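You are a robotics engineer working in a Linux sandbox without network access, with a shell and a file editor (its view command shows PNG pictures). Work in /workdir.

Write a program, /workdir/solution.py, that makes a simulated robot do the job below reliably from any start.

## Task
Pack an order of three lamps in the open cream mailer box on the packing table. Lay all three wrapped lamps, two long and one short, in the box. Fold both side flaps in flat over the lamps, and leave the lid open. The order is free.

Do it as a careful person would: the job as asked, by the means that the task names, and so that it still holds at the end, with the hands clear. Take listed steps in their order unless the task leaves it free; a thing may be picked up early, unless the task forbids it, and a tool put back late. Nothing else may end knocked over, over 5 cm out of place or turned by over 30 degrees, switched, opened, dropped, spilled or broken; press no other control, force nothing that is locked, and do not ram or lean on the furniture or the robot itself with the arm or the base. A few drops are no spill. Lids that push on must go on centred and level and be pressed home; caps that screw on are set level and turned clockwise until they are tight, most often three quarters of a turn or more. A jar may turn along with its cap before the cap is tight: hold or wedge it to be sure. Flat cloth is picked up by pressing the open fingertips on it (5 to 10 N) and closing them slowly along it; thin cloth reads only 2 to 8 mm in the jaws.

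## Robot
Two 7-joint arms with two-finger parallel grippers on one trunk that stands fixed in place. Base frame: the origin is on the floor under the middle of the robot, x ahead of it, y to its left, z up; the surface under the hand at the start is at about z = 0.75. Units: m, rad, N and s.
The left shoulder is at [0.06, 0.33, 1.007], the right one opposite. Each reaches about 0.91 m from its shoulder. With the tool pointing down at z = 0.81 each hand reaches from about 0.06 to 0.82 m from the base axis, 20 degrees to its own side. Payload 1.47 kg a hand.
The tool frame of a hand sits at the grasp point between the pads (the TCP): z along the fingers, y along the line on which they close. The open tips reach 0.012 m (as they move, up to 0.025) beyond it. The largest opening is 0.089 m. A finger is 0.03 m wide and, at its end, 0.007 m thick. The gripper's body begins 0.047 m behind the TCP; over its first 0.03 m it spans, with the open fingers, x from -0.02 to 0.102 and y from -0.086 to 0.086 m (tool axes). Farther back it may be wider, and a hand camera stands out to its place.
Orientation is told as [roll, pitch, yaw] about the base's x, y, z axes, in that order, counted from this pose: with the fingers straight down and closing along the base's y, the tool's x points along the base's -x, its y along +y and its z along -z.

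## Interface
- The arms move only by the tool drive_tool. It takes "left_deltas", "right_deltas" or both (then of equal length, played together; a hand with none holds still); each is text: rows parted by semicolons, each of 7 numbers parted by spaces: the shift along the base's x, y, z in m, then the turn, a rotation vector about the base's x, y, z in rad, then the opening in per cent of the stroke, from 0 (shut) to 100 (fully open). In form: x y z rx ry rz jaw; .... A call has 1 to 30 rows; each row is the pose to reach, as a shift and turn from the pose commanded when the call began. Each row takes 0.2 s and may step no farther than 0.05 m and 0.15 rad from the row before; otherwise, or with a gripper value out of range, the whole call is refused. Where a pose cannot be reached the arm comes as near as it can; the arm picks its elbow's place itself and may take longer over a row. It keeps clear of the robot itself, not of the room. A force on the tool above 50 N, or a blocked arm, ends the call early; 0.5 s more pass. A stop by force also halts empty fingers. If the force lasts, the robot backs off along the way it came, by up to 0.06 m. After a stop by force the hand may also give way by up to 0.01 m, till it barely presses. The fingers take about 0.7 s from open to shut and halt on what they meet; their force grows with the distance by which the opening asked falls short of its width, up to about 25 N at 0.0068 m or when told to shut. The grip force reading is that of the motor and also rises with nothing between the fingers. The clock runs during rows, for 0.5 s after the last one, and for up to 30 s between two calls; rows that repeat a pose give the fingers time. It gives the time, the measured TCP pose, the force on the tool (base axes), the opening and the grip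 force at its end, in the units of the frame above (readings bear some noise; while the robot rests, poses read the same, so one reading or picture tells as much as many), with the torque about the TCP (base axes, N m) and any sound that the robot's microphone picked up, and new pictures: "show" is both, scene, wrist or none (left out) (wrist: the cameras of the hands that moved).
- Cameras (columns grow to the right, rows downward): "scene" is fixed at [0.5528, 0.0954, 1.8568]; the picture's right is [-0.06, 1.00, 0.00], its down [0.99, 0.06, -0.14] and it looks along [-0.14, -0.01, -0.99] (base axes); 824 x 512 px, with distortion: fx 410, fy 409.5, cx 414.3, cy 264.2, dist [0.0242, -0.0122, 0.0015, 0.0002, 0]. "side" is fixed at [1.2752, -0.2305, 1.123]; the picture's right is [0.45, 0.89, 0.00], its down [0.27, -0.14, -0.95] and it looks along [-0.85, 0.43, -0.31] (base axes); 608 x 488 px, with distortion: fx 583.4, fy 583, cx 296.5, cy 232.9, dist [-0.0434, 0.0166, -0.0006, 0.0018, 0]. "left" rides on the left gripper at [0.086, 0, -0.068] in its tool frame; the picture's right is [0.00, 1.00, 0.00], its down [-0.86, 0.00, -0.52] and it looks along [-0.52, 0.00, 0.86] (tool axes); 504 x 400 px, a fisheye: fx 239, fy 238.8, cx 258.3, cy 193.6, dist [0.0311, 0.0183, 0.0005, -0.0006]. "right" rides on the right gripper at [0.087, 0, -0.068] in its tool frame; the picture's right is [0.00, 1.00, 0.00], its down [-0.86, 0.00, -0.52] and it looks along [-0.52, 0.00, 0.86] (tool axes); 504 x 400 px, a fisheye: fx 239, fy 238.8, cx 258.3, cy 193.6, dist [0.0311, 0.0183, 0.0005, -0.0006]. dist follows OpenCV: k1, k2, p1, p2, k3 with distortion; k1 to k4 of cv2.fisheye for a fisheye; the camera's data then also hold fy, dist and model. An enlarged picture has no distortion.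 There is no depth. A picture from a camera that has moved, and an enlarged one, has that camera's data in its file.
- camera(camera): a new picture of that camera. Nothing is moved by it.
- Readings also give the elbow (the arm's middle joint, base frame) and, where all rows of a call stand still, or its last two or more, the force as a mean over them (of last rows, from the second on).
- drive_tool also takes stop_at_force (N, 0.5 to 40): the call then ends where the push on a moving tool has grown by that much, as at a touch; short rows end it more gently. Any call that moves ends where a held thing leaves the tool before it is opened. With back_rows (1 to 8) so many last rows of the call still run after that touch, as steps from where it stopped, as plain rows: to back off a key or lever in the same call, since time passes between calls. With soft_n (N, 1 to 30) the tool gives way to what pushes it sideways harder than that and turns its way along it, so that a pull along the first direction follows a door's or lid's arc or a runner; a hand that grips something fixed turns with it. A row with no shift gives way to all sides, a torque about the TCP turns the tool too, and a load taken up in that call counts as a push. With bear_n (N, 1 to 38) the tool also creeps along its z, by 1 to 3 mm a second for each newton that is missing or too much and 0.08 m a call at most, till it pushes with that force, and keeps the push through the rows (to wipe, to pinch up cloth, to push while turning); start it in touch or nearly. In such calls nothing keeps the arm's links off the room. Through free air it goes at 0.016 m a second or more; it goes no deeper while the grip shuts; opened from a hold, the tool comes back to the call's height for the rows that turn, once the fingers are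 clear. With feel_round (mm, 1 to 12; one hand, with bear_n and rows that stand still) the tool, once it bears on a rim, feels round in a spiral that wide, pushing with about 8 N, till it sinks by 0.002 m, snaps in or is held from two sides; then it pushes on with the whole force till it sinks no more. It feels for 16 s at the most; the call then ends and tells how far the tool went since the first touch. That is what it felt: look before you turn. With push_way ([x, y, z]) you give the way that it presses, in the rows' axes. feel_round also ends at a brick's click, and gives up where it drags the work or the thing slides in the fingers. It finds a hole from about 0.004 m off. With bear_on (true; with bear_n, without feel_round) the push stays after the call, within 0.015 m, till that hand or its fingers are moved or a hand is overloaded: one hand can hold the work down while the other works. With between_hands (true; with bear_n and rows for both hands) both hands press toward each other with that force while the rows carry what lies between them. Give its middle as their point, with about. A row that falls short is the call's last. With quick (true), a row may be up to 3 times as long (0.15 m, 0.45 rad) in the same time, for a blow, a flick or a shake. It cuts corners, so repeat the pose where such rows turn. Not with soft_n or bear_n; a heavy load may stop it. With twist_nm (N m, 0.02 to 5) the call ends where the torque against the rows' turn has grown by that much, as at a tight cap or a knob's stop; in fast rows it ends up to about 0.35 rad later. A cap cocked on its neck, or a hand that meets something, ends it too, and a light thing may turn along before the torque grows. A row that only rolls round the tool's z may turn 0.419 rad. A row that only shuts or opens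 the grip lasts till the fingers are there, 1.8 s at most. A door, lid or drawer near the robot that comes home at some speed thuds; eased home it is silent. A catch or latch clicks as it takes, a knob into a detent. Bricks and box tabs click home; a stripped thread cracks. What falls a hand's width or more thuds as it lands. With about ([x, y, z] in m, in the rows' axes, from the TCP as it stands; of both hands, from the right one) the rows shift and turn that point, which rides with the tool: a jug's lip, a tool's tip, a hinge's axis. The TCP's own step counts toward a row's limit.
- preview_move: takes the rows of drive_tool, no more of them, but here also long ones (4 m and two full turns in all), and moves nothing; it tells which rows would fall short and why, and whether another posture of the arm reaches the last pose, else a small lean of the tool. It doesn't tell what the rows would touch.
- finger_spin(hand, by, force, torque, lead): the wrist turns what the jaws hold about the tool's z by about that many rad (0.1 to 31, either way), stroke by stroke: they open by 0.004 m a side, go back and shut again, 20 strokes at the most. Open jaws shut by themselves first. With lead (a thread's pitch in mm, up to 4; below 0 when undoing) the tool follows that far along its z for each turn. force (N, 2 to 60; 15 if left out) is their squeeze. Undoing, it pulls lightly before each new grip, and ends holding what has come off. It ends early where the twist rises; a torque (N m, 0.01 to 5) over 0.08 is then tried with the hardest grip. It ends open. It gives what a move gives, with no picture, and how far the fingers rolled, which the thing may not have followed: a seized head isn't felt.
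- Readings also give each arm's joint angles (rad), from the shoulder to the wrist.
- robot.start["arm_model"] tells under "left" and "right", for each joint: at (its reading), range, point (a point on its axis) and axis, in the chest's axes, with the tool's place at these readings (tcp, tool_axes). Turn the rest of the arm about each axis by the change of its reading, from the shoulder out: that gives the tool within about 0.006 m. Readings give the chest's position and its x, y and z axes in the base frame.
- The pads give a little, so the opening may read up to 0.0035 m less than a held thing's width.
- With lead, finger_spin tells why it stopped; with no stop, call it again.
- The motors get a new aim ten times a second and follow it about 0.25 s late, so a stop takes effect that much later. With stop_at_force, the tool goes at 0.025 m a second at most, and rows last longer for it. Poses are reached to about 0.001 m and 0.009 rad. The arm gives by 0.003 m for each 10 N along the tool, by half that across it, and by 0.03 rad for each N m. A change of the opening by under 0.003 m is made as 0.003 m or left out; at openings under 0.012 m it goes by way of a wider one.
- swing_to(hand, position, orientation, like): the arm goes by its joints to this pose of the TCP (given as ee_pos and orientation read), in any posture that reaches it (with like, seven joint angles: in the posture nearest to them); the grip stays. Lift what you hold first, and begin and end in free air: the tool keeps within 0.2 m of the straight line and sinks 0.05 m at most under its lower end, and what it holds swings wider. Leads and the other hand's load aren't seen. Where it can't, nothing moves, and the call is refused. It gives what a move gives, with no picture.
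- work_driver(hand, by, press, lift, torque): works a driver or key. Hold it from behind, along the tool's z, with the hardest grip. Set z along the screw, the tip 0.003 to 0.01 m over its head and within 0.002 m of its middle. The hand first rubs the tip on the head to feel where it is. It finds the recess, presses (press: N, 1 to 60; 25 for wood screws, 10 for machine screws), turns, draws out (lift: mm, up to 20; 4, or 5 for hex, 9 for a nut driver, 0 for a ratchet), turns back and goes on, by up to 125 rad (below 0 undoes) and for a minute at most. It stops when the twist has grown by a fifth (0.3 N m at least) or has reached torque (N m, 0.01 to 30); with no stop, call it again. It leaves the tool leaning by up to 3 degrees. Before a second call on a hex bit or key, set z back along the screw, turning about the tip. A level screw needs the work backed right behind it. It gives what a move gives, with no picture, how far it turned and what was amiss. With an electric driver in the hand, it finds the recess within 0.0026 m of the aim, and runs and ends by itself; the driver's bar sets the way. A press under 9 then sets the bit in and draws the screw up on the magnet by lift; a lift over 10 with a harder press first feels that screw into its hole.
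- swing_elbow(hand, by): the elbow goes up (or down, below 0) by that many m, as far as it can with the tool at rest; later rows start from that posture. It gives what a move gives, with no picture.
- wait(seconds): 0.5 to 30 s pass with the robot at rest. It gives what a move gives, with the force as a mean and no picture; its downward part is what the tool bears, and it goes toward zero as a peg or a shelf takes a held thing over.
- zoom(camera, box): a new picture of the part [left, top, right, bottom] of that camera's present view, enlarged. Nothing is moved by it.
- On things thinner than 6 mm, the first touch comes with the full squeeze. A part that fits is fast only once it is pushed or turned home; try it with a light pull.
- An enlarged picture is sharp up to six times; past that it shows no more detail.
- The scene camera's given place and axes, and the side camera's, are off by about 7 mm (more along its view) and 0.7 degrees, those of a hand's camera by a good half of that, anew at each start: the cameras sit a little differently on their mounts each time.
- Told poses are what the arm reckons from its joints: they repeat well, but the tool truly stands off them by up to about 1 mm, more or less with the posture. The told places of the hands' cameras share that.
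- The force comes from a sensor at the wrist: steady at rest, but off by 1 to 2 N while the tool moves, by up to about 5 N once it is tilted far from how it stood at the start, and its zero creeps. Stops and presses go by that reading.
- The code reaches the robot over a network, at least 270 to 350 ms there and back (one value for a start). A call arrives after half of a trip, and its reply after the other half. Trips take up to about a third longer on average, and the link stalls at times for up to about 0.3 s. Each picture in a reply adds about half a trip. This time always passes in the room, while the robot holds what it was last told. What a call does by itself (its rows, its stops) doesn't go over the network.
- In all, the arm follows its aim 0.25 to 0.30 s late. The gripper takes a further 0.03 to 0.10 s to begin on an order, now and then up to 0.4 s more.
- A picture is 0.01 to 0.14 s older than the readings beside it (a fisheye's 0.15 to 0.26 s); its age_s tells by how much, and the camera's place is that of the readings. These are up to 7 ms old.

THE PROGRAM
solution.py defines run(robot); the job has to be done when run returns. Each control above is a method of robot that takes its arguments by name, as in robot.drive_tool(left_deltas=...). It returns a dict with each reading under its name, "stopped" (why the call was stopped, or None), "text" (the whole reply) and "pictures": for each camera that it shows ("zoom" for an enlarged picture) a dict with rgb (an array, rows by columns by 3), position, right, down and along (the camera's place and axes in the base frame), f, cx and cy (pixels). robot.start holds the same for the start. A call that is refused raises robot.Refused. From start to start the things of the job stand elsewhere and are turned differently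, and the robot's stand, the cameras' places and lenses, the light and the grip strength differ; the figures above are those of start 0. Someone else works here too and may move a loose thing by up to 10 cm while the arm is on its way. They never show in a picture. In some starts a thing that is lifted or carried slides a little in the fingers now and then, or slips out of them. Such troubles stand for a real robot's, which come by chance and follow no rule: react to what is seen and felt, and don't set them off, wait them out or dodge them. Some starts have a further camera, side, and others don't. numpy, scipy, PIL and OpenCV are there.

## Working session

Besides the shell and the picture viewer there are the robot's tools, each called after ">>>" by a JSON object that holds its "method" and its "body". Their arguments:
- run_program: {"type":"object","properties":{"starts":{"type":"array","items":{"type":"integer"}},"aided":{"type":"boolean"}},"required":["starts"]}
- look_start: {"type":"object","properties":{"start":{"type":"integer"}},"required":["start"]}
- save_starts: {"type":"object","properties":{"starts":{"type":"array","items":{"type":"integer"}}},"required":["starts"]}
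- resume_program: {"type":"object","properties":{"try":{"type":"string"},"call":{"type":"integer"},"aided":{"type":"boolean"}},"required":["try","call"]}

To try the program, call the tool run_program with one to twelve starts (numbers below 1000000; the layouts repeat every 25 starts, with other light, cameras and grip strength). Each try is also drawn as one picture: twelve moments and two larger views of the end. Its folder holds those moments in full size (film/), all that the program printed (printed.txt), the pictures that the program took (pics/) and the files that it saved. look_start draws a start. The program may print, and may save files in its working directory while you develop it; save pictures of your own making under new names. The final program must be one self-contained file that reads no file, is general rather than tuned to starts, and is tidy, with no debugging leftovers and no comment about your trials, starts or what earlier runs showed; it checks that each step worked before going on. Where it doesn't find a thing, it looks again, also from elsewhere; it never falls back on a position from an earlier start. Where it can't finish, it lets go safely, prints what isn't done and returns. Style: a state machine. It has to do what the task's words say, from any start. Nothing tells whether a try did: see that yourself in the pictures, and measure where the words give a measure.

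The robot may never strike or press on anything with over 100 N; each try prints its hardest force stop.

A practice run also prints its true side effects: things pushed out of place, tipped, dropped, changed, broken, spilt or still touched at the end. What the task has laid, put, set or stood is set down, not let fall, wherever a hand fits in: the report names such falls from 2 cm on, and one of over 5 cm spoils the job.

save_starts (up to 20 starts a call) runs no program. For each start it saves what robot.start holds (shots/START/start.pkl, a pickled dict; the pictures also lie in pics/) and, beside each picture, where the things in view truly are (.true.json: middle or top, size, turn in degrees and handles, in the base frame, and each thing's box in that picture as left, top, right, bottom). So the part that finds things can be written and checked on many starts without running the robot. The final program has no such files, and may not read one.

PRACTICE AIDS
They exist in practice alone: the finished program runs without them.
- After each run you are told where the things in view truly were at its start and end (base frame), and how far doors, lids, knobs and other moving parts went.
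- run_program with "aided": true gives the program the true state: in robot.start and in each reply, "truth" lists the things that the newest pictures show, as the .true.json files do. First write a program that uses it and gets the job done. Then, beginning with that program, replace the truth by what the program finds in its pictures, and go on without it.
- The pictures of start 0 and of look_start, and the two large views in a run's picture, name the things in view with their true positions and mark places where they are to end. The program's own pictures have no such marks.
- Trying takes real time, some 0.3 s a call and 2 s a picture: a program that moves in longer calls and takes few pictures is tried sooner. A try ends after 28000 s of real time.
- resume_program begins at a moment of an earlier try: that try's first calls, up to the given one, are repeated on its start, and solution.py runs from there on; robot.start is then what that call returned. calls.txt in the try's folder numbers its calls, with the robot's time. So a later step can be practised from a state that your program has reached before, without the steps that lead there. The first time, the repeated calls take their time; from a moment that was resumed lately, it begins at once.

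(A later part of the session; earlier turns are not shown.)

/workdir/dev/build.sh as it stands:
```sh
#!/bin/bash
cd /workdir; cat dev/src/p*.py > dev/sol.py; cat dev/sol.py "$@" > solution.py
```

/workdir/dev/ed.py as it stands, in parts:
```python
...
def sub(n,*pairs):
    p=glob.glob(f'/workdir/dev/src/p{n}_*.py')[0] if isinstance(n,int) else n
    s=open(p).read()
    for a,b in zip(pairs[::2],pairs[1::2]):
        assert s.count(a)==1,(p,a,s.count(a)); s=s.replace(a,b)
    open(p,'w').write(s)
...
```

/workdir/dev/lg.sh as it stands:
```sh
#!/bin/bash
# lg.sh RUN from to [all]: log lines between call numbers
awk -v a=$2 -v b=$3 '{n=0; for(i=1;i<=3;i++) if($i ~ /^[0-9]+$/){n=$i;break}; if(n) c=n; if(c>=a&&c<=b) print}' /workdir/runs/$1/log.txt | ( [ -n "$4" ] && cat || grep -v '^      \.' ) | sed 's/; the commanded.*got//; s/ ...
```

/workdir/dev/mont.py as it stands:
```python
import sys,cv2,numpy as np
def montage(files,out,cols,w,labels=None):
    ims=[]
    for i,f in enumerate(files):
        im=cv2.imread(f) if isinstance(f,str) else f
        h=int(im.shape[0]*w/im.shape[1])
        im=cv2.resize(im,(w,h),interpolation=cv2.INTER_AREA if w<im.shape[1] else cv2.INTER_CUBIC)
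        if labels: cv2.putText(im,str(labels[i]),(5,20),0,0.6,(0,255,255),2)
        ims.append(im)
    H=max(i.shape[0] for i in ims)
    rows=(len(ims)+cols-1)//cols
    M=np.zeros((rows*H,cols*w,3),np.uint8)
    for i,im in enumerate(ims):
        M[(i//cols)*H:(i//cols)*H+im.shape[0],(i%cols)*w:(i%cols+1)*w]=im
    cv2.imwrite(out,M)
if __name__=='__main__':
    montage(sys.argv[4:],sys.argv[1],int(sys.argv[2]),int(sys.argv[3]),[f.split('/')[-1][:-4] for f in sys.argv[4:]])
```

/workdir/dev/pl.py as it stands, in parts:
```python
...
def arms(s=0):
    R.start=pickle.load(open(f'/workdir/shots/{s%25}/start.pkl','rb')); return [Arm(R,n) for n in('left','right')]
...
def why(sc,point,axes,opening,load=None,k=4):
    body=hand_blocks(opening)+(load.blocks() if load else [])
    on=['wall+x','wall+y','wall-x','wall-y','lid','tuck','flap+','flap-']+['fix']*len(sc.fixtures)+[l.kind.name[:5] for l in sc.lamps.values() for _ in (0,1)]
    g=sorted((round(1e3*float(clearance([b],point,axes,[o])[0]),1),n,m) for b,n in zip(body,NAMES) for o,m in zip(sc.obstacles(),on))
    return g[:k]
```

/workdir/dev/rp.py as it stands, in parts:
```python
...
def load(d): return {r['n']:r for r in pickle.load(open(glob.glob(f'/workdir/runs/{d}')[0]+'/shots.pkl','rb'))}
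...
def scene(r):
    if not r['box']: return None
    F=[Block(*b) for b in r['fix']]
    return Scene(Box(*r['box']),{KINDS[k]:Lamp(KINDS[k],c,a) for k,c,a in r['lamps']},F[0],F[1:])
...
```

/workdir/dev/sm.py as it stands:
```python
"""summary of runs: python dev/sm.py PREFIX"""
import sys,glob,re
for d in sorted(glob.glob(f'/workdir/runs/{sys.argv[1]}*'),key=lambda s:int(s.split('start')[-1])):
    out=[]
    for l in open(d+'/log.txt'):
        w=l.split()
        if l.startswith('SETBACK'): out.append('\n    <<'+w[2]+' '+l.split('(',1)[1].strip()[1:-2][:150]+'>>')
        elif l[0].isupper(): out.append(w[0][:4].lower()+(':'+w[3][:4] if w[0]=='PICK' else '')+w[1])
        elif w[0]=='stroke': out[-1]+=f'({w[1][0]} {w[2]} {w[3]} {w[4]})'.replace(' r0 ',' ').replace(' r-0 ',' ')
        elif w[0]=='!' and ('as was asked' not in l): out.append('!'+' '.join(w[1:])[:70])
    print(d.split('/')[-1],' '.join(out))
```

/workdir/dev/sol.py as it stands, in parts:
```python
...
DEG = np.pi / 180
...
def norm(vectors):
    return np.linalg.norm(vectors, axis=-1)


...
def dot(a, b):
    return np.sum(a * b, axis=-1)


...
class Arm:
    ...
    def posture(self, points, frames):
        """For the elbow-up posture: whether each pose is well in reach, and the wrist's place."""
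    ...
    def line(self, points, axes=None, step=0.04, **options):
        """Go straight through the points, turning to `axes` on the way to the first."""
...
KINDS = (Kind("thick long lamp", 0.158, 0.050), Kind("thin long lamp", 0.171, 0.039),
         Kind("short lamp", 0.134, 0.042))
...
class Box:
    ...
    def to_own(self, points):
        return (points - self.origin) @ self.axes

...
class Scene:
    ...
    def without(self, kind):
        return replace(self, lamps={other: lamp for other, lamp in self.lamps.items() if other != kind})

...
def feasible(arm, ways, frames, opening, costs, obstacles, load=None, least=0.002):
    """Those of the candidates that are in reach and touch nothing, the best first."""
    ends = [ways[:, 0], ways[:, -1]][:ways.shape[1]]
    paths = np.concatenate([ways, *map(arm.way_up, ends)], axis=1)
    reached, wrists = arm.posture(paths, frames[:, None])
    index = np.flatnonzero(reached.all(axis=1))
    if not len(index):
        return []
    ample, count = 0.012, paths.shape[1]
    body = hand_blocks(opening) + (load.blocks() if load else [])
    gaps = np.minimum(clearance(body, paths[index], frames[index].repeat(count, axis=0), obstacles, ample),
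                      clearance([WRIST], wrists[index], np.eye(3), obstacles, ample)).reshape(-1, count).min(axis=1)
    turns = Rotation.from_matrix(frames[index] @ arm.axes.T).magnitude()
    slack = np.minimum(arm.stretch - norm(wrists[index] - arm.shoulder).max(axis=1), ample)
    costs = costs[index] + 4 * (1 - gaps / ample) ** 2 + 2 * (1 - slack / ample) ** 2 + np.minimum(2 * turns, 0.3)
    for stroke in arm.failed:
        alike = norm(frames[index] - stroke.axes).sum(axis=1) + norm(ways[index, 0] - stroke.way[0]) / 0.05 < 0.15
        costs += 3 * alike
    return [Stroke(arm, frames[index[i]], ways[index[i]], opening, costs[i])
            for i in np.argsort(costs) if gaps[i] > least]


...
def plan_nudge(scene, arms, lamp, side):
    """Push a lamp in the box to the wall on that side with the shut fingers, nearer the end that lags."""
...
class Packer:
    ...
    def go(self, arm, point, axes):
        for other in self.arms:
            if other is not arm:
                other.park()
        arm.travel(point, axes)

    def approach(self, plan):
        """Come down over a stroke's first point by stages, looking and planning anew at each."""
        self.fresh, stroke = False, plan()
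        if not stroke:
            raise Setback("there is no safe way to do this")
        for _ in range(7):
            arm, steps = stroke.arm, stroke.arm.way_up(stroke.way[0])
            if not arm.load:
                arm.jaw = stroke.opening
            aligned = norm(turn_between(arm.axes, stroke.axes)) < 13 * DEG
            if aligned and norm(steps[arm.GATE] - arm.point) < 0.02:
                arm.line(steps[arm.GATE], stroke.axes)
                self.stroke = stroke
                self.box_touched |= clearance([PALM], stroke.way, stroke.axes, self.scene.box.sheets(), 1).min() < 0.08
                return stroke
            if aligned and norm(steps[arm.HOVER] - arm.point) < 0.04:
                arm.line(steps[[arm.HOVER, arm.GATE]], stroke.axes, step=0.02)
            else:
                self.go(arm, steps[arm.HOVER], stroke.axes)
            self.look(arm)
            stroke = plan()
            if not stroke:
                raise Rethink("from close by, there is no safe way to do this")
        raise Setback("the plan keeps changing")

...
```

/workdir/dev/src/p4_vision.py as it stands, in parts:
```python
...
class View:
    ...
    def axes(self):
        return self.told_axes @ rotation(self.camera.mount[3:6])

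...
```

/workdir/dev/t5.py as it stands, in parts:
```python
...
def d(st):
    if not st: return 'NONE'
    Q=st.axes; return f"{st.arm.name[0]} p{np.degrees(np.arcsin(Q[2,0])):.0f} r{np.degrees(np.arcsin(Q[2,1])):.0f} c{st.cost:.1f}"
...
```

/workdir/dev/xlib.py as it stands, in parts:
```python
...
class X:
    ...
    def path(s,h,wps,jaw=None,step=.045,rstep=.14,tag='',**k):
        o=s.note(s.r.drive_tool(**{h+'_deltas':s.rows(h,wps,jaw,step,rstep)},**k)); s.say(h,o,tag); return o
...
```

```bash
cd /workdir; bash dev/lg.sh 017_start1 55 75 all; grep -n -i -m3 "nudge" runs/017_start19/log.txt; cat dev/src/p2_arm.py
```

```text
 . 55 d t128.5 l [0.7084, 0.0089, 0.786] F [-0.3, 0.0, -0.6] w 0.0576 0.2 q [ 0.3 1.1 0.2 1. 0.2 1. -1.4]
 . 56 d t131.9 l [0.6541, 0.036, 1.0] F [-0.4, -0.2, -0.7] w 0.0576 0.1 q [ 0.2 0.6 0.3 1.2 0.2 1.2 -1.3]
 look 57 l z0.250 m0.97 B(0.706,0.003,86.3) f[114.6 112.4 180.7] thick[-2 -2 24 0] | box[-1.9 0.1 0. ] true 111.6,110.0 thin [5 2 0 1] thick[ 0 -1 0 -1] short[2 0 0 1]
NUDGE 57 t132 thick long lamp -1 slid [-119.7 -0.5 0.3]
 . 58 s t134.4 l [0.6163, 0.0332, 1.0002] F [-0.3, 0.2, -0.8] w 0.0576 0.1 q [ 0.5 0.4 -0.1 1.6 0.1 1. -1.3]
 look 59 l z0.250 m0.97 B(0.705,0.003,86.3) f[115.8 112.1 180.5] thick[-2 -1 24 0] | box[-2.1 -0.1 -0. ] true 111.6,110.0 thin [3 4 0 1] thick[ 0 -1 0 0] short[10 2 0 -2]
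 . 60 d t137.7 l [0.6637, 0.0087, 0.8858] F [-0.1, -0.4, -0.2] w 0.0 22.5 q [ 0.5 0.6 -0. 1.4 0.2 0.8 -1.3]
 look 61 l z0.136 m0.97 B(0.707,0.002,86.3) f[116. 112.6 180.6] thick[ 0 0 24 1] | box[-0.1 -0.6 0.1] true 111.6,110.0 thin [3 4 0 1] thick[-1 -1 0 1] short[10 2 0 -2]
 . 62 d t141.1 l [0.6157, 0.034, 0.9986] F [-0.6, 0.0, -0.9] w 0.0 22.8 q [ 0.5 0.4 -0. 1.6 0.1 1. -1.3]
 . 63 s t144.4 l [0.3725, 0.5475, 1.1303] F [0.0, -0.3, -0.3] w 0.0 22.6 q [-0.6 -0.3 -0. 1.9 -0. 1.6 0. ]
 . 64 s t147.7 r [0.6131, -0.0264, 1.0001] F [0.3, 0.1, 0.0] w 0.0887 0.1 q [ 0.1 0.4 0.3 1.6 0.4 1. -1.3]
 look 65 r z0.250 m0.97 B(0.705,0.001,85.8) f[115.5 113.6 180.8] thick[-1 -2 24 0] | box[-2.2 -1.9 -0.4] true 111.6,110.0 thin [3 4 0 1] thick[ 1 -1 0 -1] short[ 5 -1 0 1]
 . 66 d t151.2 r [0.6606, -0.0049, 0.8803] F [0.1, 0.1, 0.0] w 0.0 19.2 q [ 0.2 0.7 0.3 1.5 0.4 0.8 -1.4]
 look 67 r z0.130 m0.97 B(0.708,0.003,86.4) f[115.2 113.6 180.7] thick[-4 1 24 -1] | box[ 0.4 -0.4 0.1] true 111.6,110.0 thin [3 4 0 1] thick[ 3 -1 0 -2] short[ 5 -1 0 1]
 . 68 d t155.3 r [0.6136, -0.03, 1.0002] F [0.3, 0.0, -0.2] w 0.0 19.7 q [ 0.1 0.4 0.3 1.6 0.4 1. -1.3]
 . 69 s t156.9 r [0.6157, -0.0312, 1.0002] F [-0.3, 0.0, -0.2] w 0.0 19.7 q [ 0.5 0.4 -0.1 1.6 0.1 1. -1.1]
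 look 70 r z0.250 m0.97 B(0.706,0.002,86.1) f[114.8 114.4 180.6] thick[-1 -1 24 0] | box[-1.5 -1.3 -0.2] true 111.6,110.0 thin [3 4 0 1] thick[ 1 -1 0 -1] short[ 5 -1 0 1]
 . 71 s t159.1 r [0.6134, -0.0302, 1.0001] F [0.1, 0.1, 0.1] w 0.0 18.7 q [ 0.1 0.4 0.3 1.6 0.4 1. -1.3]
 look 72 r z0.250 m0.97 B(0.706,0.002,86.1) f[114.4 114.7 180.3] thick[-2 -1 24 0] | box[-1.1 -0.9 -0.1] true 111.6,110.0 thin [3 4 0 1] thick[ 1 -1 0 -1] short[ 5 -1 0 1]
 . 73 d t162.4 r [0.6608, -0.0051, 0.8807] F [0.0, 0.0, 0.4] w 0.0 19.3 q [ 0.2 0.7 0.3 1.5 0.4 0.8 -1.4]
 look 74 r z0.130 m0.96 B(0.709,0.003,86.5) f[114.5 114.7 180.5] thick[-5 1 24 -2] | box[ 1.1 -0.2 0.2] true 111.6,110.0 thin [3 4 0 1] thick[ 3 -1 0 -2] short[ 5 -1 0 1]
SETBACK nudge 74 Setback('the plan keeps changing')
 . 75 d t165.9 r [0.6138, -0.0307, 0.9993] F [0.4, 0.1, -0.4] w 0.0 19.8 q [ 0.1 0.4 0.3 1.6 0.4 1. -1.3]
SURVEY 75 t166 thick long lamp -1 slid [-116.7 -0.7 0.5]
44:NUDGE 45 t103 thick long lamp -1 slid [ 0.1 -1.3 -0.3]
61:SETBACK nudge 61 Setback('the plan keeps changing')
74:NUDGE 79 t166 thick long lamp -1 slid [ 0.5 -0.3 -0.1]
# --------------------------------------------------------------------------- the robot

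class Setback(Exception):
    """A step did not go as planned; the state machine backs off and looks again."""


class Rethink(Setback):
    """A closer look has ruled the plan out before anything was touched."""


def tip_reach(opening):
    """How far the fingertips stand beyond the TCP; they ride on a swinging link."""
    return np.sqrt(0.055 ** 2 - (opening / 2 - 0.009) ** 2) - 0.030


def finger_blocks(opening):
    inner, tip = opening / 2, tip_reach(opening)
    elbow = np.interp(opening, [0, 0.044, 0.071, STROKE], [0.052, 0.072, 0.082, 0.086])
    shapes = [(0.016, inner, inner + 0.007, tip - 0.043, tip),
              (0.009, inner, inner + 0.0135, tip - 0.043, tip - 0.009),
              (0.014, inner + 0.003, inner + 0.022, tip - 0.052, tip - 0.043),
              (0.014, inner + 0.003, inner + 0.034, tip - 0.062, tip - 0.051),
              (0.007, inner + 0.020, elbow, -0.085, tip - 0.060)]
    return [Block.spanning((-x, x), (side * y0, side * y1), (z0, z1))
            for x, y0, y1, z0, z1 in shapes for side in (1, -1)]


PALM = Block.spanning((-0.023, 0.023), (-0.053, 0.053), (-0.080, -0.047))
BEHIND_PALM = [Block.spanning((-0.057, 0.038), (-0.053, 0.053), (-0.160, -0.080)),     # housing
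               Block.spanning((0.075, 0.111), (-0.013, 0.013), (-0.103, -0.064)),      # camera
               Block.spanning((0.036, 0.085), (-0.006, 0.006), (-0.130, -0.088)),      # its stalk
               Block.spanning((-0.045, 0.045), (-0.045, 0.045), (-0.280, -0.160))]     # flange
WRIST = Block(np.zeros(3), np.eye(3), np.full(3, 0.05))


def hand_blocks(opening):
    """The hand in its tool frame."""
    return finger_blocks(opening) + [PALM] + BEHIND_PALM


class Arm:
    """One arm: what it can reach, and its moves, each checked against the readings."""

    GATE, HOVER = 2, -1             # places in way_up

    def __init__(self, robot, name):
        self.robot, self.name = robot, name
        self.side = 1 if name == "left" else -1
        model = robot.start["arm_model"][name]
        joints = np.array(model["point"])
        self.shoulder = joints[1] + robot.start["chest position"]
        self.yaw_sense = model["axis"][0][2]
        self.upper, self.fore = norm(joints[3] - joints[1]), norm(joints[4] - joints[3])
        self.stretch = self.upper + self.fore - 0.012
        self.crook = np.arccos(abs(unit(joints[4] - joints[3]) @ model["axis"][4]))
        to_tcp = np.array(model["tool_axes"]) @ (model["tcp"] - joints[4])
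        self.hand_length, self.hand_offset = to_tcp[2], norm(to_tcp[:2])
        self.reply = robot.start
        self.point, self.axes = self.measured()
        self.jaw = self.width
        self.load = None                # the lamp in the jaws, in the tool frame
        self.failed = []                # strokes that went wrong, which plans then steer clear of

    @property
    def width(self):
        return self.reply[self.name + "_grip_width"]

    @property
    def squeeze(self):
        return self.reply[self.name + "_finger_force"]

    def measured(self):
        turned = Rotation.from_euler("xyz", self.reply[self.name + "_orientation"]).as_matrix()
        return np.array(self.reply[self.name + "_ee_pos"]), turned @ TOLD_ZERO

    def bearing(self, points):
        away = points - self.shoulder
        return np.arctan2(away[..., 1], away[..., 0])

    def posture(self, points, frames):
        """For the elbow-up posture: whether each pose is well in reach, and the wrist's place."""
        def off_axis(vectors):
            return vectors - dot(vectors, along)[..., None] * along

        along = frames[..., 2]
        flange = points - self.shoulder - self.hand_length * along
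        outward = ahead = unit(off_axis(flange * [1, 1, 0]))
        for _ in range(5):
            wrist = flange - self.hand_offset * outward
            span, radius, level = norm(wrist), norm(wrist[..., :2]), unit(wrist * [1, 1, 0])
            cosine = (span ** 2 + self.fore ** 2 - self.upper ** 2) / (2 * span * self.fore)
            slope = np.arctan2(wrist[..., 2], radius) - np.arccos(np.clip(cosine, -1, 1)) - self.crook
            forearm = level * np.cos(slope)[..., None] + UP * np.sin(slope)[..., None]
            bend = dot(forearm, ahead)
            outward = unit(outward + unit(off_axis(forearm) + np.maximum(0.2 - bend, 0)[..., None] * ahead))
        sideways = np.abs(np.cross(level, along)[..., 2])
        reached = ((span < self.stretch) & (radius > 0.15)
                   & (bend > np.minimum(2 * sideways - 0.3, 0.1))       # a straight wrist cannot lean sideways
                   & (dot(frames[..., 0], outward) > np.cos(2.7)))      # the last joint stays off its stops
        return reached, wrist + self.shoulder

    def reaches(self, points, frames):
        return self.posture(points, frames)[0]

    def drive(self, poses, **options):
        """Play the poses as rows.  Returns False if a touch stopped the hand."""
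        for first in range(0, len(poses), 30):
            batch = poses[first:first + 30]
            jaw = np.clip(100 * self.jaw / STROKE, 0, 100)
            rows = [[*(point - self.point), *turn_between(self.axes, axes), jaw] for point, axes in batch]
            text = "; ".join(" ".join(f"{value:.5f}" for value in row) for row in rows)
            self.reply = self.robot.drive_tool(**{self.name + "_deltas": text}, **options)
            if not self.arrived(*batch[-1]):
                if self.reply["stopped"] and "stop_at_force" in options:
                    return False
                raise Setback(self.reply["stopped"] or f"the {self.name} hand fell short")
        return True

    def arrived(self, point, axes):
        """Update the pose that the next rows count from, and tell whether the aim was met."""
        self.point, self.axes = self.measured()
        miss, twist = point - self.point, turn_between(self.axes, axes)
        if self.reply["stopped"] or norm(miss) > 0.006 or norm(twist) > 0.04:
            return False
        self.point, self.axes = self.point + 0.75 * miss, rotation(0.75 * twist) @ self.axes
        return True

    def line(self, points, axes=None, step=0.04, **options):
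        """Go straight through the points, turning to `axes` on the way to the first."""
        poses, last, last_axes = [], self.point, self.axes
        axes = self.axes if axes is None else axes
        for point in np.reshape(points, (-1, 3)):
            twist = turn_between(last_axes, axes)
            count = int(max(norm(point - last) / step, norm(twist) / 0.12)) + 1
            poses += [(last + share * (point - last), rotation(share * twist) @ last_axes)
                      for share in np.arange(1, count + 1) / count]
            last, last_axes = point, axes
        return self.drive(poses, **options)

    def feel(self, points, force=3.0, step=0.005):
        """Creep along a line.  Returns True if something was touched."""
        return not self.line(points, step=step, stop_at_force=force)

    def creep(self, points, force=3.0):
        """Creep along a line on which nothing should push back."""
        if self.feel(points, force):
            raise Setback(f"the {self.name} hand met something on its way")

    def touch_down(self, point):
        """Go down until the hand or its load rests on what should be at that height."""
        self.creep(point + 0.014 * UP)
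        if not self.feel(point - 0.015 * UP, step=0.0015):
            raise Setback(f"the {self.name} hand felt nothing under it")

    def way_up(self, points):
        """From each point to travel height: straight up at first, then in a little if the arm is stretched."""
        radius = norm((points - self.shoulder)[..., :2])
        inward = -np.clip(0.4 * (radius - 0.55), 0, 0.06)[..., None] * heading(self.bearing(points))
        gate = at_height(points, np.minimum(points[..., 2] + 0.09, TRAVEL - 0.02))
        hover = at_height(points + inward, TRAVEL)
        return np.stack([*np.linspace(points, gate, 4)[1:], *np.linspace(gate, hover, 4)[1:]], axis=-2)

    def rise(self):
        if self.point[2] < TRAVEL - 0.02:
            way = self.way_up(self.point)
            excess = norm(self.posture(way, self.axes)[1] - self.shoulder) - self.stretch
            self.line(way - 1.2 * np.maximum(excess, 0)[:, None] * heading(self.bearing(way)), step=0.025)

    def swing(self, point, axes):
        """Go by the joints to the elbow-up posture for that pose; rows alone let the elbow wander."""
        bearing = self.bearing(point)
        spin = wrap(bearing - np.arctan2(axes[1, 0] + axes[0, 1], axes[0, 0] - axes[1, 1]))
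        stretch = norm(self.posture(point, axes)[1] - self.shoulder) - 0.35
        like = [self.yaw_sense * bearing, 3.5 * stretch - 0.2, 0, 2 - 4 * stretch, 0, 1.2, self.yaw_sense * spin]
        orientation = Rotation.from_matrix(axes @ TOLD_ZERO).as_euler("xyz")
        self.reply = self.robot.swing_to(hand=self.name, position=point.tolist(), orientation=orientation.tolist(),
                                         like=[float(angle) for angle in like])
        if not self.arrived(point, axes):
            raise Setback(self.reply["stopped"] or f"the {self.name} hand fell short")

    def travel(self, point, axes):
        """Cross the table above everything on it, in two swings if it is far round."""
        self.rise()
        start, end = self.bearing(self.point), self.bearing(point)
        if abs(end - start) > 80 * DEG:
            halfway = (start + end) / 2
            self.swing(at_height(self.shoulder + 0.45 * heading(halfway), TRAVEL + 0.04), tool_axes(halfway))
        self.swing(point, axes)

    def park(self):
        """Go out of the other arm's way."""
        bearing = self.side * 35 * DEG
        point = at_height(self.shoulder + 0.38 * heading(bearing), TABLE + 0.38)
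        if norm(point - self.point) > 0.02:
            self.travel(point, tool_axes(bearing))

    def set_jaw(self, opening):
        self.jaw = opening
        try:
            self.drive([(self.point, self.axes)])
        except Setback:         # a lamp that rolls between the closing pads can end the call early
            self.drive([(self.point, self.axes)])

    def grip(self, width, force=13.0):
        """Close step by step to a gentle squeeze: a full one can break a lamp."""
        stiffness = 2600.0
        self.set_jaw(width + 0.004)
        for _ in range(8):
            step = (force - self.squeeze) / stiffness if self.holding() else 0.004
            if step < 0.001 or self.jaw < 0.024:
                break
            wanted = self.jaw - step
            if step < 0.0032:       # the jaws make no smaller step
                self.set_jaw(self.jaw + 0.0032)
            self.set_jaw(wanted)
        return self.holding()

    def holding(self):
        return self.width > max(0.025, self.jaw + 0.0006) and self.squeeze > 1
```

```bash
cd /workdir; cat dev/rp.py dev/pl.py; cat dev/t5.py | head -40; bash dev/lg.sh 017_start19 44 62 all
```

```text
"""replay: python dev/rp.py RUNDIR cols width n1 n2 ...  -> dev/m.png (model before the look drawn in)"""
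import pickle,sys,glob,time
sys.path.insert(0,'/workdir/dev')
from mont import *
from sol import *
np.set_printoptions(precision=1,suppress=True,linewidth=170)
def load(d): return {r['n']:r for r in pickle.load(open(glob.glob(f'/workdir/runs/{d}')[0]+'/shots.pkl','rb'))}
def view(r,cam=None):
    c=cam or Camera(r['pic'])
    if not cam: c.mount=r['mount']; c.cream=r['cream']
    return View(c,r['pic'],r['tool'],r['w'])
def scene(r):
    if not r['box']: return None
    F=[Block(*b) for b in r['fix']]
    return Scene(Box(*r['box']),{KINDS[k]:Lamp(KINDS[k],c,a) for k,c,a in r['lamps']},F[0],F[1:])
def held(r): return r['load'] and Lamp(KINDS[r['load'][0]],*r['load'][1:])
def draw(r,v=None,box=None,lamps=None):
    v=v or view(r); sc=scene(r); im=r['pic']['rgb'][...,::-1].copy()
    box=box or (sc and sc.box)
    if lamps is None: lamps=(list(sc.lamps.values()) if sc else [])+([held(r).placed(*r['tool'])] if r['load'] else [])
    if box:
        for q in v.project(box.outline()[0][cream_outline(v,box)[0]]): cv2.circle(im,np.int32(q.round()),1,(0,0,255),-1)
    for l in lamps:
        for q in v.project(l.silhouette(v.eye)[0]): cv2.circle(im,np.int32(q.round()),1,(0,255,0),-1)
    cv2.putText(im,f"{r['n']} {r['state']}",(5,20),0,.6,(0,255,255),2)
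    return im
if __name__=='__main__':
    S=load(sys.argv[1]); montage([draw(S[int(n)]) for n in sys.argv[4:]],'/workdir/dev/m.png',int(sys.argv[2]),int(sys.argv[3]))
"""planner helpers on recorded states"""
from rp import *
class R:
    start=pickle.load(open('/workdir/shots/0/start.pkl','rb'))
def arms(s=0):
    R.start=pickle.load(open(f'/workdir/shots/{s%25}/start.pkl','rb')); return [Arm(R,n) for n in('left','right')]
NAMES=[f'{n}{s}' for n in('pad','rib','knuckle','link','elbow') for s in '+-']+['palm','housing','camera','stalk','flange','load','load']
def why(sc,point,axes,opening,load=None,k=4):
    body=hand_blocks(opening)+(load.blocks() if load else [])
    on=['wall+x','wall+y','wall-x','wall-y','lid','tuck','flap+','flap-']+['fix']*len(sc.fixtures)+[l.kind.name[:5] for l in sc.lamps.values() for _ in (0,1)]
    g=sorted((round(1e3*float(clearance([b],point,axes,[o])[0]),1),n,m) for b,n in zip(body,NAMES) for o,m in zip(sc.obstacles(),on))
    return g[:k]
from t2 import *
from truth import things,boxpose
class R: pass
def setup(s):
    r=R(); r.start=pickle.load(open(f'shots/{s}/start.pkl','rb')); T=things(s); arms=[Arm(r,n) for n in('left','right')]
    b=T.get('blue bin') or dict(centre=[.7,-.382,.815],yaw=-96,size=[.261,.395,.13])
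    B=Block(np.array(b['centre']),about(2,b['yaw']*DEG),np.array(b['size'])/2)
    return Scene(Box(*boxpose(T)),{tlamp(l).kind:tlamp(l) for l in T['lamps']},Block.spanning((.22,1.1),(-.55,.7),(.75,.75)),[B]),arms
def d(st):
    if not st: return 'NONE'
    Q=st.axes; return f"{st.arm.name[0]} p{np.degrees(np.arcsin(Q[2,0])):.0f} r{np.degrees(np.arcsin(Q[2,1])):.0f} c{st.cost:.1f}"
if __name__=='__main__':
  for s in map(int,sys.argv[1:]) if sys.argv[1:] else range(25):
    sc,arms=setup(s); t=time.time(); st,way=plan_station(sc,arms); t1=time.time()-t
    s2=sc.with_box(st); t=time.time()
    print(s,(st.shift_from(sc.box)*[100,100,57]).round().astype(int),[l.kind.name[:5] for l in way],'%.1fs'%t1,'|',[d(plan_direct(s2,arms,l)) for l in s2.lamps.values()],'fold',[d(plan_fold(s2,arms,q)) for q in SIDES],
      *(['pinch',[d(plan_pinch(sc,arms,st,q)) for q in SIDES],'home',[bool(plan_fold(sc,arms,q)) for q in SIDES]] if st is not sc.box else []),'%.1fs'%(time.time()-t))
 . 44 d t103.4 l [0.7295, 0.1233, 0.999] F [-0.3, -0.4, 0.0] w 0.0581 0.0 q [ 0.2 0.6 0.1 1.2 0.2 1.1 -0.7]
 look 45 l z0.250 m0.97 B(0.796,0.092,127.5) f[111.9 110.1 181.4] thick[-5 0 24 -1] | box[-0.4 -2.7 -0.2] true 110.0,110.0 thin [-1 -1 0 1] thick[2 0 0 0] short[0 0 0 0]
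NUDGE 45 t103 thick long lamp -1 slid [ 0.1 -1.3 -0.3]
 . 46 s t106.0 l [0.6999, 0.0897, 0.9995] F [-0.2, 0.0, 0.3] w 0.0581 0.1 q [ 0.2 0.4 0.1 1.6 0.4 0.8 -0.9]
 look 47 l z0.250 m0.97 B(0.795,0.092,127.8) f[111.7 110.5 181.8] thick[-6 -1 24 -1] | box[-1.3 -2.6 0.1] true 110.0,110.0 thin [-1 -1 0 1] thick[2 0 0 0] short[0 0 0 0]
 . 48 d t109.2 l [0.756, 0.0685, 0.8866] F [-0.6, -0.2, 0.2] w 0.0 20.3 q [ 0.2 0.8 0.1 1.4 0.4 0.6 -0.9]
 look 49 l z0.137 m0.97 B(0.796,0.093,127.6) f[111.7 111. 180.9] thick[-4 2 24 2] | box[ 0.4 -1.8 -0.1] true 110.0,110.0 thin [-1 -1 0 1] thick[ 1 -1 0 2] short[0 0 0 0]
 . 50 d t112.8 l [0.6988, 0.0905, 0.9997] F [-0.1, -0.7, 0.5] w 0.0 20.4 q [ 0.2 0.4 0.1 1.6 0.4 0.8 -0.9]
 . 51 s t114.9 l [0.6984, 0.0923, 1.0] F [-0.2, -0.8, 0.4] w 0.0 20.5 q [ 0.5 0.4 -0.3 1.5 0.2 0.8 -0.7]
 look 52 l z0.250 m0.98 B(0.795,0.093,127.8) f[111.5 110.7 181.5] thick[-6 0 24 -1] | box[-1. -2. 0.1] true 110.0,110.0 thin [-1 -1 0 1] thick[2 0 0 0] short[0 0 0 0]
 . 53 s t117.0 l [0.6988, 0.0898, 1.0004] F [0.1, -0.6, 0.0] w 0.0 19.7 q [ 0.3 0.4 0. 1.6 0.4 0.8 -0.9]
 look 54 l z0.250 m0.97 B(0.795,0.092,127.7) f[111.6 110.6 181.6] thick[-6 -1 24 -1] | box[-0.9 -2.6 0.1] true 110.0,110.0 thin [-1 -1 0 1] thick[2 0 0 0] short[0 0 0 0]
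 . 55 d t120.3 l [0.756, 0.0683, 0.8871] F [-0.1, -0.7, -0.1] w 0.0 19.7 q [ 0.3 0.8 0.1 1.3 0.4 0.6 -0.9]
 look 56 l z0.137 m0.97 B(0.796,0.093,127.6) f[111.6 110.7 181. ] thick[-4 2 24 2] | box[ 0.2 -2. -0.1] true 110.0,110.0 thin [-1 -1 0 1] thick[ 0 -1 0 2] short[0 0 0 0]
 . 57 d t123.9 l [0.6994, 0.0901, 1.0004] F [-0.3, -0.3, 0.6] w 0.0 20.4 q [ 0.2 0.4 0.1 1.6 0.4 0.8 -0.9]
 . 58 s t125.4 l [0.6976, 0.0931, 0.9999] F [0.0, -1.0, 0.3] w 0.0 20.3 q [ 0.5 0.4 -0.3 1.5 0.2 0.8 -0.7]
 look 59 l z0.250 m0.97 B(0.795,0.093,127.8) f[111.6 111. 181.3] thick[-6 -1 24 -1] | box[-0.9 -2.1 0.1] true 110.0,110.0 thin [-1 -1 0 1] thick[2 0 0 0] short[0 0 0 0]
 . 60 s t127.6 l [0.6989, 0.0896, 0.9993] F [-0.3, -0.1, -0.1] w 0.0 20.1 q [ 0.3 0.4 0. 1.6 0.4 0.8 -0.9]
 look 61 l z0.250 m0.98 B(0.795,0.093,127.7) f[111.7 110.7 181.4] thick[-6 0 24 -1] | box[-0.6 -2.5 0. ] true 110.0,110.0 thin [-1 -1 0 1] thick[2 0 0 0] short[0 0 0 0]
SETBACK nudge 61 Setback('the plan keeps changing')
SURVEY 61 t128 thick long lamp -1 slid [-0.1 -1.1 -0.1]
 . 62 s t131.2 l [0.3999, 0.2805, 1.1] F [-0.1, -1.5, 0.6] w 0.0 19.5 q [ 0.3 -0.7 0. 2.3 -0.2 1.2 0.7]
```

```bash
cd /workdir; cat > dev/t9.py <<'E'
from pl import *
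from t5 import d
run,lay=sys.argv[1],int(sys.argv[2]); S=load(run); A=arms(lay)
for n in map(int,sys.argv[3:]):
    r=S[n]; sc=scene(r)
    # scene recorded is the one BEFORE this look
    for a in A:
        if a.name==r['arm']: a.point,a.axes=r['tool']
    l=sc.lamps[KINDS[0]]
    for a in A:
        st=plan_nudge(sc,[a],l,-1)
        if st: print(n,d(st),sc.box.to_own(st.way).ravel()*1e3,why(sc.without(KINDS[0]),st.way[0],st.axes,0,k=1),why(sc.without(KINDS[0]),st.way[1],st.axes,0,k=1))
E
python dev/t9.py 017_start19 19 47 49 52 54; python dev/t9.py 017_start1 1 59 61 65 67 70 72
```

```text
47 l p30 r0 c1.4 [  5.6  46.2  47.    5.6 -25.   47. ] [(7.7, 'housing', 'flap+')] [(7.7, 'housing', 'flap+')]
49 l p30 r0 c1.4 [  5.4  45.3  47.    5.4 -25.   47. ] [(7.6, 'housing', 'flap+')] [(7.6, 'housing', 'flap+')]
52 l p20 r-10 c4.4 [  8.4  46.5  47.1   8.4 -20.9  47.1] [(4.2, 'link+', 'lid')] [(21.8, 'housing', 'flap+')]
54 l p30 r0 c1.4 [  5.1  45.9  47.    5.1 -25.   47. ] [(7.6, 'housing', 'flap+')] [(7.6, 'housing', 'flap+')]
59 l p10 r-10 c3.0 [  2.3  42.3  45.5   2.3 -21.2  45.5] [(8.0, 'elbow+', 'lid')] [(28.0, 'camera', 'flap-')]
59 r p10 r10 c3.3 [ -5.4  42.3  45.5  -5.4 -21.2  45.5] [(8.0, 'elbow-', 'lid')] [(31.3, 'elbow+', 'wall-y')]
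61 l p10 r-10 c3.0 [  3.   42.5  45.5   3.  -21.2  45.5] [(7.9, 'link+', 'lid')] [(28.4, 'camera', 'flap-')]
61 r p10 r10 c3.3 [ -4.7  42.5  45.5  -4.7 -21.2  45.5] [(7.9, 'link-', 'lid')] [(31.3, 'elbow+', 'wall-y')]
65 l p10 r-10 c3.7 [  7.3  44.8  45.5   7.3 -21.2  45.5] [(5.7, 'link+', 'lid')] [(31.3, 'elbow-', 'wall-y')]
65 r p30 r0 c2.1 [ -5.8  47.   40.   -5.8 -25.   40. ] [(5.0, 'housing', 'flap-')] [(5.0, 'housing', 'flap-')]
67 l p10 r-10 c3.0 [  4.1  42.   45.5   4.1 -21.2  45.5] [(8.0, 'elbow+', 'lid')] [(30.9, 'camera', 'flap-')]
67 r p30 r0 c2.7 [ -9.   44.2  40.   -9.  -25.   40. ] [(3.5, 'housing', 'flap-')] [(3.5, 'housing', 'flap-')]
70 l p10 r-10 c3.9 [ -3.9  45.3  45.5  -3.9 -21.2  45.5] [(5.1, 'link+', 'lid')] [(23.6, 'camera', 'flap-')]
70 r p10 r10 c3.9 [-11.6  45.3  45.5 -11.6 -21.2  45.5] [(5.1, 'link-', 'lid')] [(31.3, 'elbow+', 'wall-y')]
72 l p10 r-10 c3.1 [  3.3  43.1  45.5   3.3 -21.2  45.5] [(7.4, 'link+', 'lid')] [(31.0, 'camera', 'flap-')]
72 r p30 r0 c2.6 [ -9.8  45.3  40.   -9.8 -25.   40. ] [(3.8, 'housing', 'flap-')] [(3.8, 'housing', 'flap-')]
```

```bash
cd /workdir; cat dev/ed.py; python - <<'E'
import sys; sys.path.insert(0,'dev')
from ed import *
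sub(2,'''    def posture(self, points, frames):
        """For the elbow-up posture: whether each pose is well in reach, and the wrist's place."""''','''    def posture(self, points, frames, leeway=0.0):
        """For the elbow-up posture: whether each pose is well in reach, and the wrist's place."""''',
'''        reached = ((span < self.stretch) & (radius > 0.15)
                   & (bend > np.minimum(2 * sideways - 0.3, 0.1))       # a straight wrist cannot lean sideways
                   & (dot(frames[..., 0], outward) > np.cos(2.7)))      # the last joint stays off its stops
        return reached, wrist + self.shoulder''','''        in_range = (span < self.stretch + 0.1 * leeway) & (radius > 0.15 - 0.1 * leeway)
        can_lean = bend + leeway > np.minimum(2 * sideways - 0.3, 0.1)      # a straight wrist cannot
        can_spin = dot(frames[..., 0], outward) + leeway > np.cos(2.7)      # the last joint has stops
        return in_range & can_lean & can_spin, wrist + self.shoulder''')
sub(5,'''    reached, wrists = arm.posture(paths, frames[:, None])
''','''    turns = Rotation.from_matrix(frames @ arm.axes.T).magnitude()
    begun = (turns < 5 * DEG) & (norm(paths - arm.point).min(axis=1) < 0.015)       # not given up lightly
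    reached, wrists = arm.posture(paths, frames[:, None], leeway=0.04 * begun[:, None])
''','''    turns = Rotation.from_matrix(frames[index] @ arm.axes.T).magnitude()
    slack''','''    slack''','''    costs = costs[index] + 4 * (1 - gaps / ample) ** 2 + 2 * (1 - slack / ample) ** 2 + np.minimum(2 * turns, 0.3)
''','''    costs = (costs + np.minimum(2 * turns, 0.3) - 0.8 * begun)[index]
    costs += 4 * (1 - gaps / ample) ** 2 + 2 * (1 - slack / ample) ** 2
''')
sub(6,'''            if aligned and norm(steps[arm.HOVER] - arm.point) < 0.04:
                arm.line(steps[[arm.HOVER, arm.GATE]], stroke.axes, step=0.02)
            else:
                self.go(arm, steps[arm.HOVER], stroke.axes)
''','''            if tried:
                tried.arm.failed.append(tried)
            if aligned and norm(steps[arm.HOVER] - arm.point) < 0.04:
                arm.line(steps[[arm.HOVER, arm.GATE]], stroke.axes, step=0.02)
                tried = stroke
            else:
                self.go(arm, steps[arm.HOVER], stroke.axes)
                tried = None
''','''        self.fresh, stroke = False, plan()
''','''        self.fresh, stroke, tried = False, plan(), None
''','for _ in range(7):\n            arm, steps','for _ in range(9):\n            arm, steps')
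E
bash dev/build.sh dev/dbg.py; python dev/sm.py 017_start13; bash dev/lg.sh 017_start13 0 200 | grep -B6 -A6 SETBACK
```

```text
import glob
def sub(n,*pairs):
    p=glob.glob(f'/workdir/dev/src/p{n}_*.py')[0] if isinstance(n,int) else n
    s=open(p).read()
    for a,b in zip(pairs[::2],pairs[1::2]):
        assert s.count(a)==1,(p,a,s.count(a)); s=s.replace(a,b)
    open(p,'w').write(s)
def span(n,a,b,new):
    p=glob.glob(f'/workdir/dev/src/p{n}_*.py')[0] if isinstance(n,int) else n
    s=open(p).read(); assert s.count(a)==1,(a,s.count(a)); i=s.index(a); j=s.index(b,i+len(a)) if b else len(s)
    open(p,'w').write(s[:i]+new+s[j:])
017_start13 surv2 slid20(l p19 r-21 c0.2) pick:thic32(l p10 c0.5) lay47(l p10 c0.2) nudg57(l p10 r-10 c3.3) pick:thin67(l p10 c0.7) !79 stopped in row 1 (left hand): the held thing left the tool; the com 
    <<79 stopped in row 1 (left hand): the held thing left the tool; the commanded pose is now the measured one>> surv80 stag98(l p-9 c-0.6) pick:thin108(l p10 c0.7) lay122(l p10 c0.3) nudg132(l p20 r-10 c2.5) pick:shor142(l p10 c3.5) lay157(l p10 c2.1) fold167(l p0 c0.0) slid178(r p9 r-21 c0.0) fold191(l p20 c0.7) surv203 done222
PICK 67 t159 thin long lamp 1 slid [-56.6 -0.7 -0.4]
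 look 69 l z0.250 m0.90 B(0.738,0.185,-101.5) f[109.1 110.9 182.7] thick[ 5 55 24 -10] | box[-2.2 -1.9 0.1] true 110.5,110.1 thin [0 1 0 1] thick[ 3 -3 0 -1] short[2 0 0 1]
 look 71 l z0.122 m0.00 B(0.738,0.185,-101.5) f[109.1 110.9 182.7] thick[ 5 55 24 -10] | box[-2.2 -1.9 0.1] true 110.5,110.1 thin [-2 0 0 1] thick[ 3 -3 0 -1] short[2 0 0 1]
 stroke left p10 r0 c0.7 o0.063 [588.5 -82.6 782.4]
 look 74 l z0.032 m0.00 B(0.738,0.185,-101.5) f[109.1 110.9 182.7] thick[ 5 55 24 -10] | box[-2.2 -1.9 0.1] true 110.5,110.1 thin [-1 -1 0 1] thick[ 3 -3 0 -1] short[2 0 0 1]
 ! 79 stopped in row 1 (left hand): the held thing left the tool; the commanded pose is now the measured one [-0.7, -0.1, -0.1]
SETBACK pick 79 Setback('stopped in row 1 (left hand): the held thing left the tool; the commanded pose is now the measured one')
SURVEY 80 t186 thin long lamp 1 slid [-61.9 -2.9 -0.5]
 surveyed B(0.739,0.188,258.7) f[111. 111. 182.3] thick[ 5 58 24 -10] held[-9.8 0.3 2.2 -8.9] | box[-0.6 0.9 0.2] true 110.5,110.1 thin [-7 0 22 10]t48 thick[0 0 0 0] short[0 6 0 6] fix [array([ 75.5, -29.3]), array([64.5, 59. ])]
STAGE 98 t223 thin long lamp 1 slid [-60.3 -0.1 -0.3]
 look 100 l z0.250 m0.86 B(0.739,0.188,258.7) f[111. 111. 182.3] thick[ 5 58 24 -10] held[-9.8 0.3 2.2 -8.9] | box[-0.6 0.9 0.2] true 110.5,110.1 thin [-7 1 23 1]t23 thick[0 0 0 0] short[0 6 0 6]
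 look 102 l z0.112 m0.00 B(0.739,0.188,258.7) f[111. 111. 182.3] thick[ 5 58 24 -10] held[-9.8 0.3 2.2 -8.9] | box[-0.6 0.9 0.2] true 110.5,110.1 thin [-7 0 22 1]t23 thick[0 0 0 0] short[0 6 0 6]
 stroke left p-9 r0 c-0.6 o0.047 [449.6 10.1 771.7]
```

```bash
cd /workdir; bash dev/lg.sh 017_start13 72 125 all | cut -c1-230 | sed 's/B(.*|/|/' | grep -v ' s t'; cat runs/017_start13/calls.txt | sed -n 74,82p | cut -c1-200
```

```text
 . 72 d t171.7 l [0.5883, -0.0821, 0.8721] F [-0.6, -0.2, 0.0] w 0.0633 0.0 q [ 0.9 0.9 -0.3 0.9 0.1 1.4 2. ]
 stroke left p10 r0 c0.7 o0.063 [588.5 -82.6 782.4]
 . 73 d t176.2 l [0.5886, -0.0827, 0.7822] F [-0.8, 0.0, 0.1] w 0.0633 0.1 q [ 0.9 1. -0.3 1. 0.1 1.2 2. ]
 look 74 l z0.032 m0.00 | box[-2.2 -1.9 0.1] true 110.5,110.1 thin [-1 -1 0 1] thick[ 3 -3 0 -1] short[2 0 0 1]
 . 75 d t178.1 l [0.5888, -0.0826, 0.7826] F [-0.9, -0.1, -0.2] w 0.0432 0.1 q [ 0.9 1. -0.3 1. 0.1 1.2 2. ]
 . 76 d t179.2 l [0.5887, -0.0826, 0.7826] F [-0.8, 0.0, -0.1] w 0.0392 0.0 q [ 0.9 1. -0.3 1. 0.1 1.2 2. ]
 . 77 d t181.3 l [0.5888, -0.0826, 0.7827] F [-1.0, -0.2, 0.0] w 0.036 14.4 q [ 0.9 1. -0.3 1. 0.1 1.2 2. ]
 . 79 d t182.8 l [0.5889, -0.0826, 0.7949] F [-0.7, -0.1, -0.1] w 0.036 2.0 q [ 0.9 1. -0.3 1. 0.1 1.2 2. ]
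 ! 79 stopped in row 1 (left hand): the held thing left the tool; the commanded pose is now the measured one [-0.7, -0.1, -0.1]
SETBACK pick 79 Setback('stopped in row 1 (left hand): the held thing left the tool; the commanded pose is now the measured one')
 . 80 d t186.2 l [0.5508, -0.0534, 0.9998] F [-0.9, -0.2, -0.5] w 0.036 2.6 q [ 0.9 0.7 -0.3 1. 0. 1.5 2. ]
SURVEY 80 t186 thin long lamp 1 slid [-61.9 -2.9 -0.5]
 surveyed | box[-0.6 0.9 0.2] true 110.5,110.1 thin [-7 0 22 10]t48 thick[0 0 0 0] short[0 6 0 6] fix [array([ 75.5, -29.3]), array([64.5, 59. ])]
STAGE 98 t223 thin long lamp 1 slid [-60.3 -0.1 -0.3]
 look 100 l z0.250 m0.86 | box[-0.6 0.9 0.2] true 110.5,110.1 thin [-7 1 23 1]t23 thick[0 0 0 0] short[0 6 0 6]
 . 101 d t234.7 l [0.4496, 0.0102, 0.8618] F [-0.6, 0.0, -0.6] w 0.036 2.1 q [0.6 0.2 0.1 2.2 0.2 0.7 2.1]
 look 102 l z0.112 m0.00 | box[-0.6 0.9 0.2] true 110.5,110.1 thin [-7 0 22 1]t23 thick[0 0 0 0] short[0 6 0 6]
 . 103 d t236.6 l [0.4497, 0.0103, 0.8615] F [-0.7, 0.0, -0.5] w 0.036 2.8 q [ 0.7 0.2 -0. 2.2 0.2 0.7 2.1]
 stroke left p-9 r0 c-0.6 o0.047 [449.6 10.1 771.7]
 . 104 d t240.7 l [0.4503, 0.0095, 0.7864] F [-0.4, -0.2, 0.5] w 0.036 1.8 q [0.7 0.3 0. 2.2 0.2 0.5 2. ]
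 . 105 d t243.3 l [0.4503, 0.0101, 0.7767] F [-0.4, -0.1, 0.4] w 0.036 1.5 q [0.7 0.4 0. 2.2 0.3 0.5 2. ]
 ! 105 stopped in row 9 (left hand): F [-0.4, -0.1, 0.4]
 . 106 d t244.6 l [0.4503, 0.0102, 0.7766] F [-0.7, 0.3, -0.1] w 0.0467 0.0 q [0.7 0.4 0. 2.2 0.3 0.5 2. ]
 . 107 d t247.9 l [0.4496, 0.0105, 1.0002] F [-0.7, 0.0, -0.5] w 0.0467 0.0 q [ 0.7 0. -0. 2. 0.1 1.1 2.2]
 look 108 l z0.250 m0.87 | box[-0.6 0.9 0.2] true 110.5,110.1 thin [0 0 0 0] thick[0 0 0 0] short[0 6 0 6]
PICK 108 t248 thin long lamp 1 slid [-60.3 -0.1 -0.3]
 look 110 l z0.250 m0.94 | box[-2.1 2.4 0.1] true 110.5,110.1 thin [1 0 0 0] thick[ 1 2 0 -1] short[0 6 0 6]
 . 111 d t253.7 l [0.4509, 0.0066, 0.8721] F [-0.8, 0.2, -0.1] w 0.0628 0.0 q [ 0.7 0.3 0. 1.9 -0.2 1. 2.4]
 look 112 l z0.122 m0.07 | box[-2.1 2.4 0.1] true 110.5,110.1 thin [ 0 -1 0 0] thick[ 1 2 0 -1] short[0 6 0 6]
 . 113 d t255.4 l [0.4504, 0.0047, 0.8727] F [-0.7, 0.2, -0.1] w 0.0628 0.1 q [ 0.7 0.3 0. 1.9 -0.2 1. 2.4]
 stroke left p10 r0 c0.7 o0.063 [450.7 4.5 782.4]
 . 114 d t260.1 l [0.4507, 0.0043, 0.7824] F [-0.5, 0.2, -0.3] w 0.0628 0.1 q [ 0.7 0.5 0. 2. -0.2 0.8 2.4]
 look 115 l z0.032 m0.00 | box[-2.1 2.4 0.1] true 110.5,110.1 thin [-1 -1 0 0] thick[ 1 2 0 -1] short[0 6 0 6]
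 . 116 d t262.1 l [0.4508, 0.0041, 0.7828] F [-0.6, 0.2, -0.1] w 0.0428 0.2 q [ 0.7 0.5 0. 2. -0.2 0.8 2.4]
 . 117 d t263.7 l [0.4508, 0.0041, 0.7828] F [-0.5, 0.1, -0.1] w 0.0388 0.1 q [ 0.7 0.5 0. 2. -0.2 0.8 2.4]
 . 118 d t264.8 l [0.4508, 0.0041, 0.7829] F [-0.6, 0.2, -0.1] w 0.036 2.7 q [ 0.7 0.5 0. 2. -0.2 0.8 2.4]
 . 119 d t266.1 l [0.4507, 0.0042, 0.7829] F [-0.7, 0.2, 0.2] w 0.0352 15.4 q [ 0.7 0.5 0. 2. -0.2 0.8 2.4]
 . 121 d t270.0 l [0.4499, 0.0044, 0.9997] F [-0.8, 0.0, -0.9] w 0.0352 15.1 q [ 0.7 0.2 0. 1.7 -0.1 1.4 2.3]
 look 122 l z0.250 m0.94 | box[-1.8 2.8 0. ] true 110.5,110.1 thin [-2 1 0 2] thick[ 1 2 0 -1] short[0 6 0 6]
LAY 122 t270 thin long lamp 1 slid [-61.5 1.8 -0.5]
 look 124 l z0.250 m0.97 | box[3.2 0. 0.3] true 110.5,110.1 thin [-2 0 1 2] thick[ 1 -1 0 0] short[0 6 0 6]
 . 125 d t279.7 l [0.7236, 0.1928, 0.875] F [-0.8, 0.4, -1.0] w 0.0352 14.9 q [ 0. 0.8 0.2 1.1 0. 1.2 -1.6]
74 176.6 s camera
75 178.1 s drive_tool
76 179.2 s drive_tool
77 181.3 s drive_tool
78 181.7 s camera
79 182.8 s drive_tool
80 186.2 s drive_tool
81 188.8 s swing_to
82 189.2 s camera
```

```bash
cd /workdir; python - <<'E'
import sys; sys.path.insert(0,'dev')
from rp import *
S=load('017_start13'); print([n for n in S if 70<n<125])
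for n in (74,82,100,102): print(n,[t for t in S[n]['truth'] if 'lamp' in t['name'] and abs(max(t['size'])-.171)<.003])
E
python dev/rp.py 017_start13 3 1500 74 82 102
```

```text
[71, 74, 78, 82, 84, 87, 89, 91, 93, 96, 98, 100, 102, 108, 110, 112, 115, 120, 122, 124]
74 [{'name': 'long wrapped lamp', 'centre': [0.589, -0.079, 0.771], 'size': [0.04, 0.171, 0.042], 'yaw': -12.0, 'tilt': 0, 'foot_top_z': [0.75, 0.792]}]
82 [{'name': 'long wrapped lamp', 'centre': [0.407, 0.283, 1.079], 'size': [0.04, 0.171, 0.042], 'yaw': -66.0, 'tilt': 45, 'foot_top_z': [1.003, 1.155]}]
100 [{'name': 'long wrapped lamp', 'centre': [0.45, 0.007, 0.977], 'size': [0.04, 0.171, 0.042], 'yaw': -1.0, 'tilt': 23, 'foot_top_z': [0.925, 1.03]}]
102 [{'name': 'long wrapped lamp', 'centre': [0.45, 0.007, 0.839], 'size': [0.04, 0.171, 0.042], 'yaw': -1.0, 'tilt': 23, 'foot_top_z': [0.785, 0.892]}]
```

View /workdir/dev/m.png

```text
read_image /workdir/dev/m.png failed: ret.returncode=1, ret.stderr=b'convert: the picture is 4500x1190 pixels; each side may be at most 4096\n'
```

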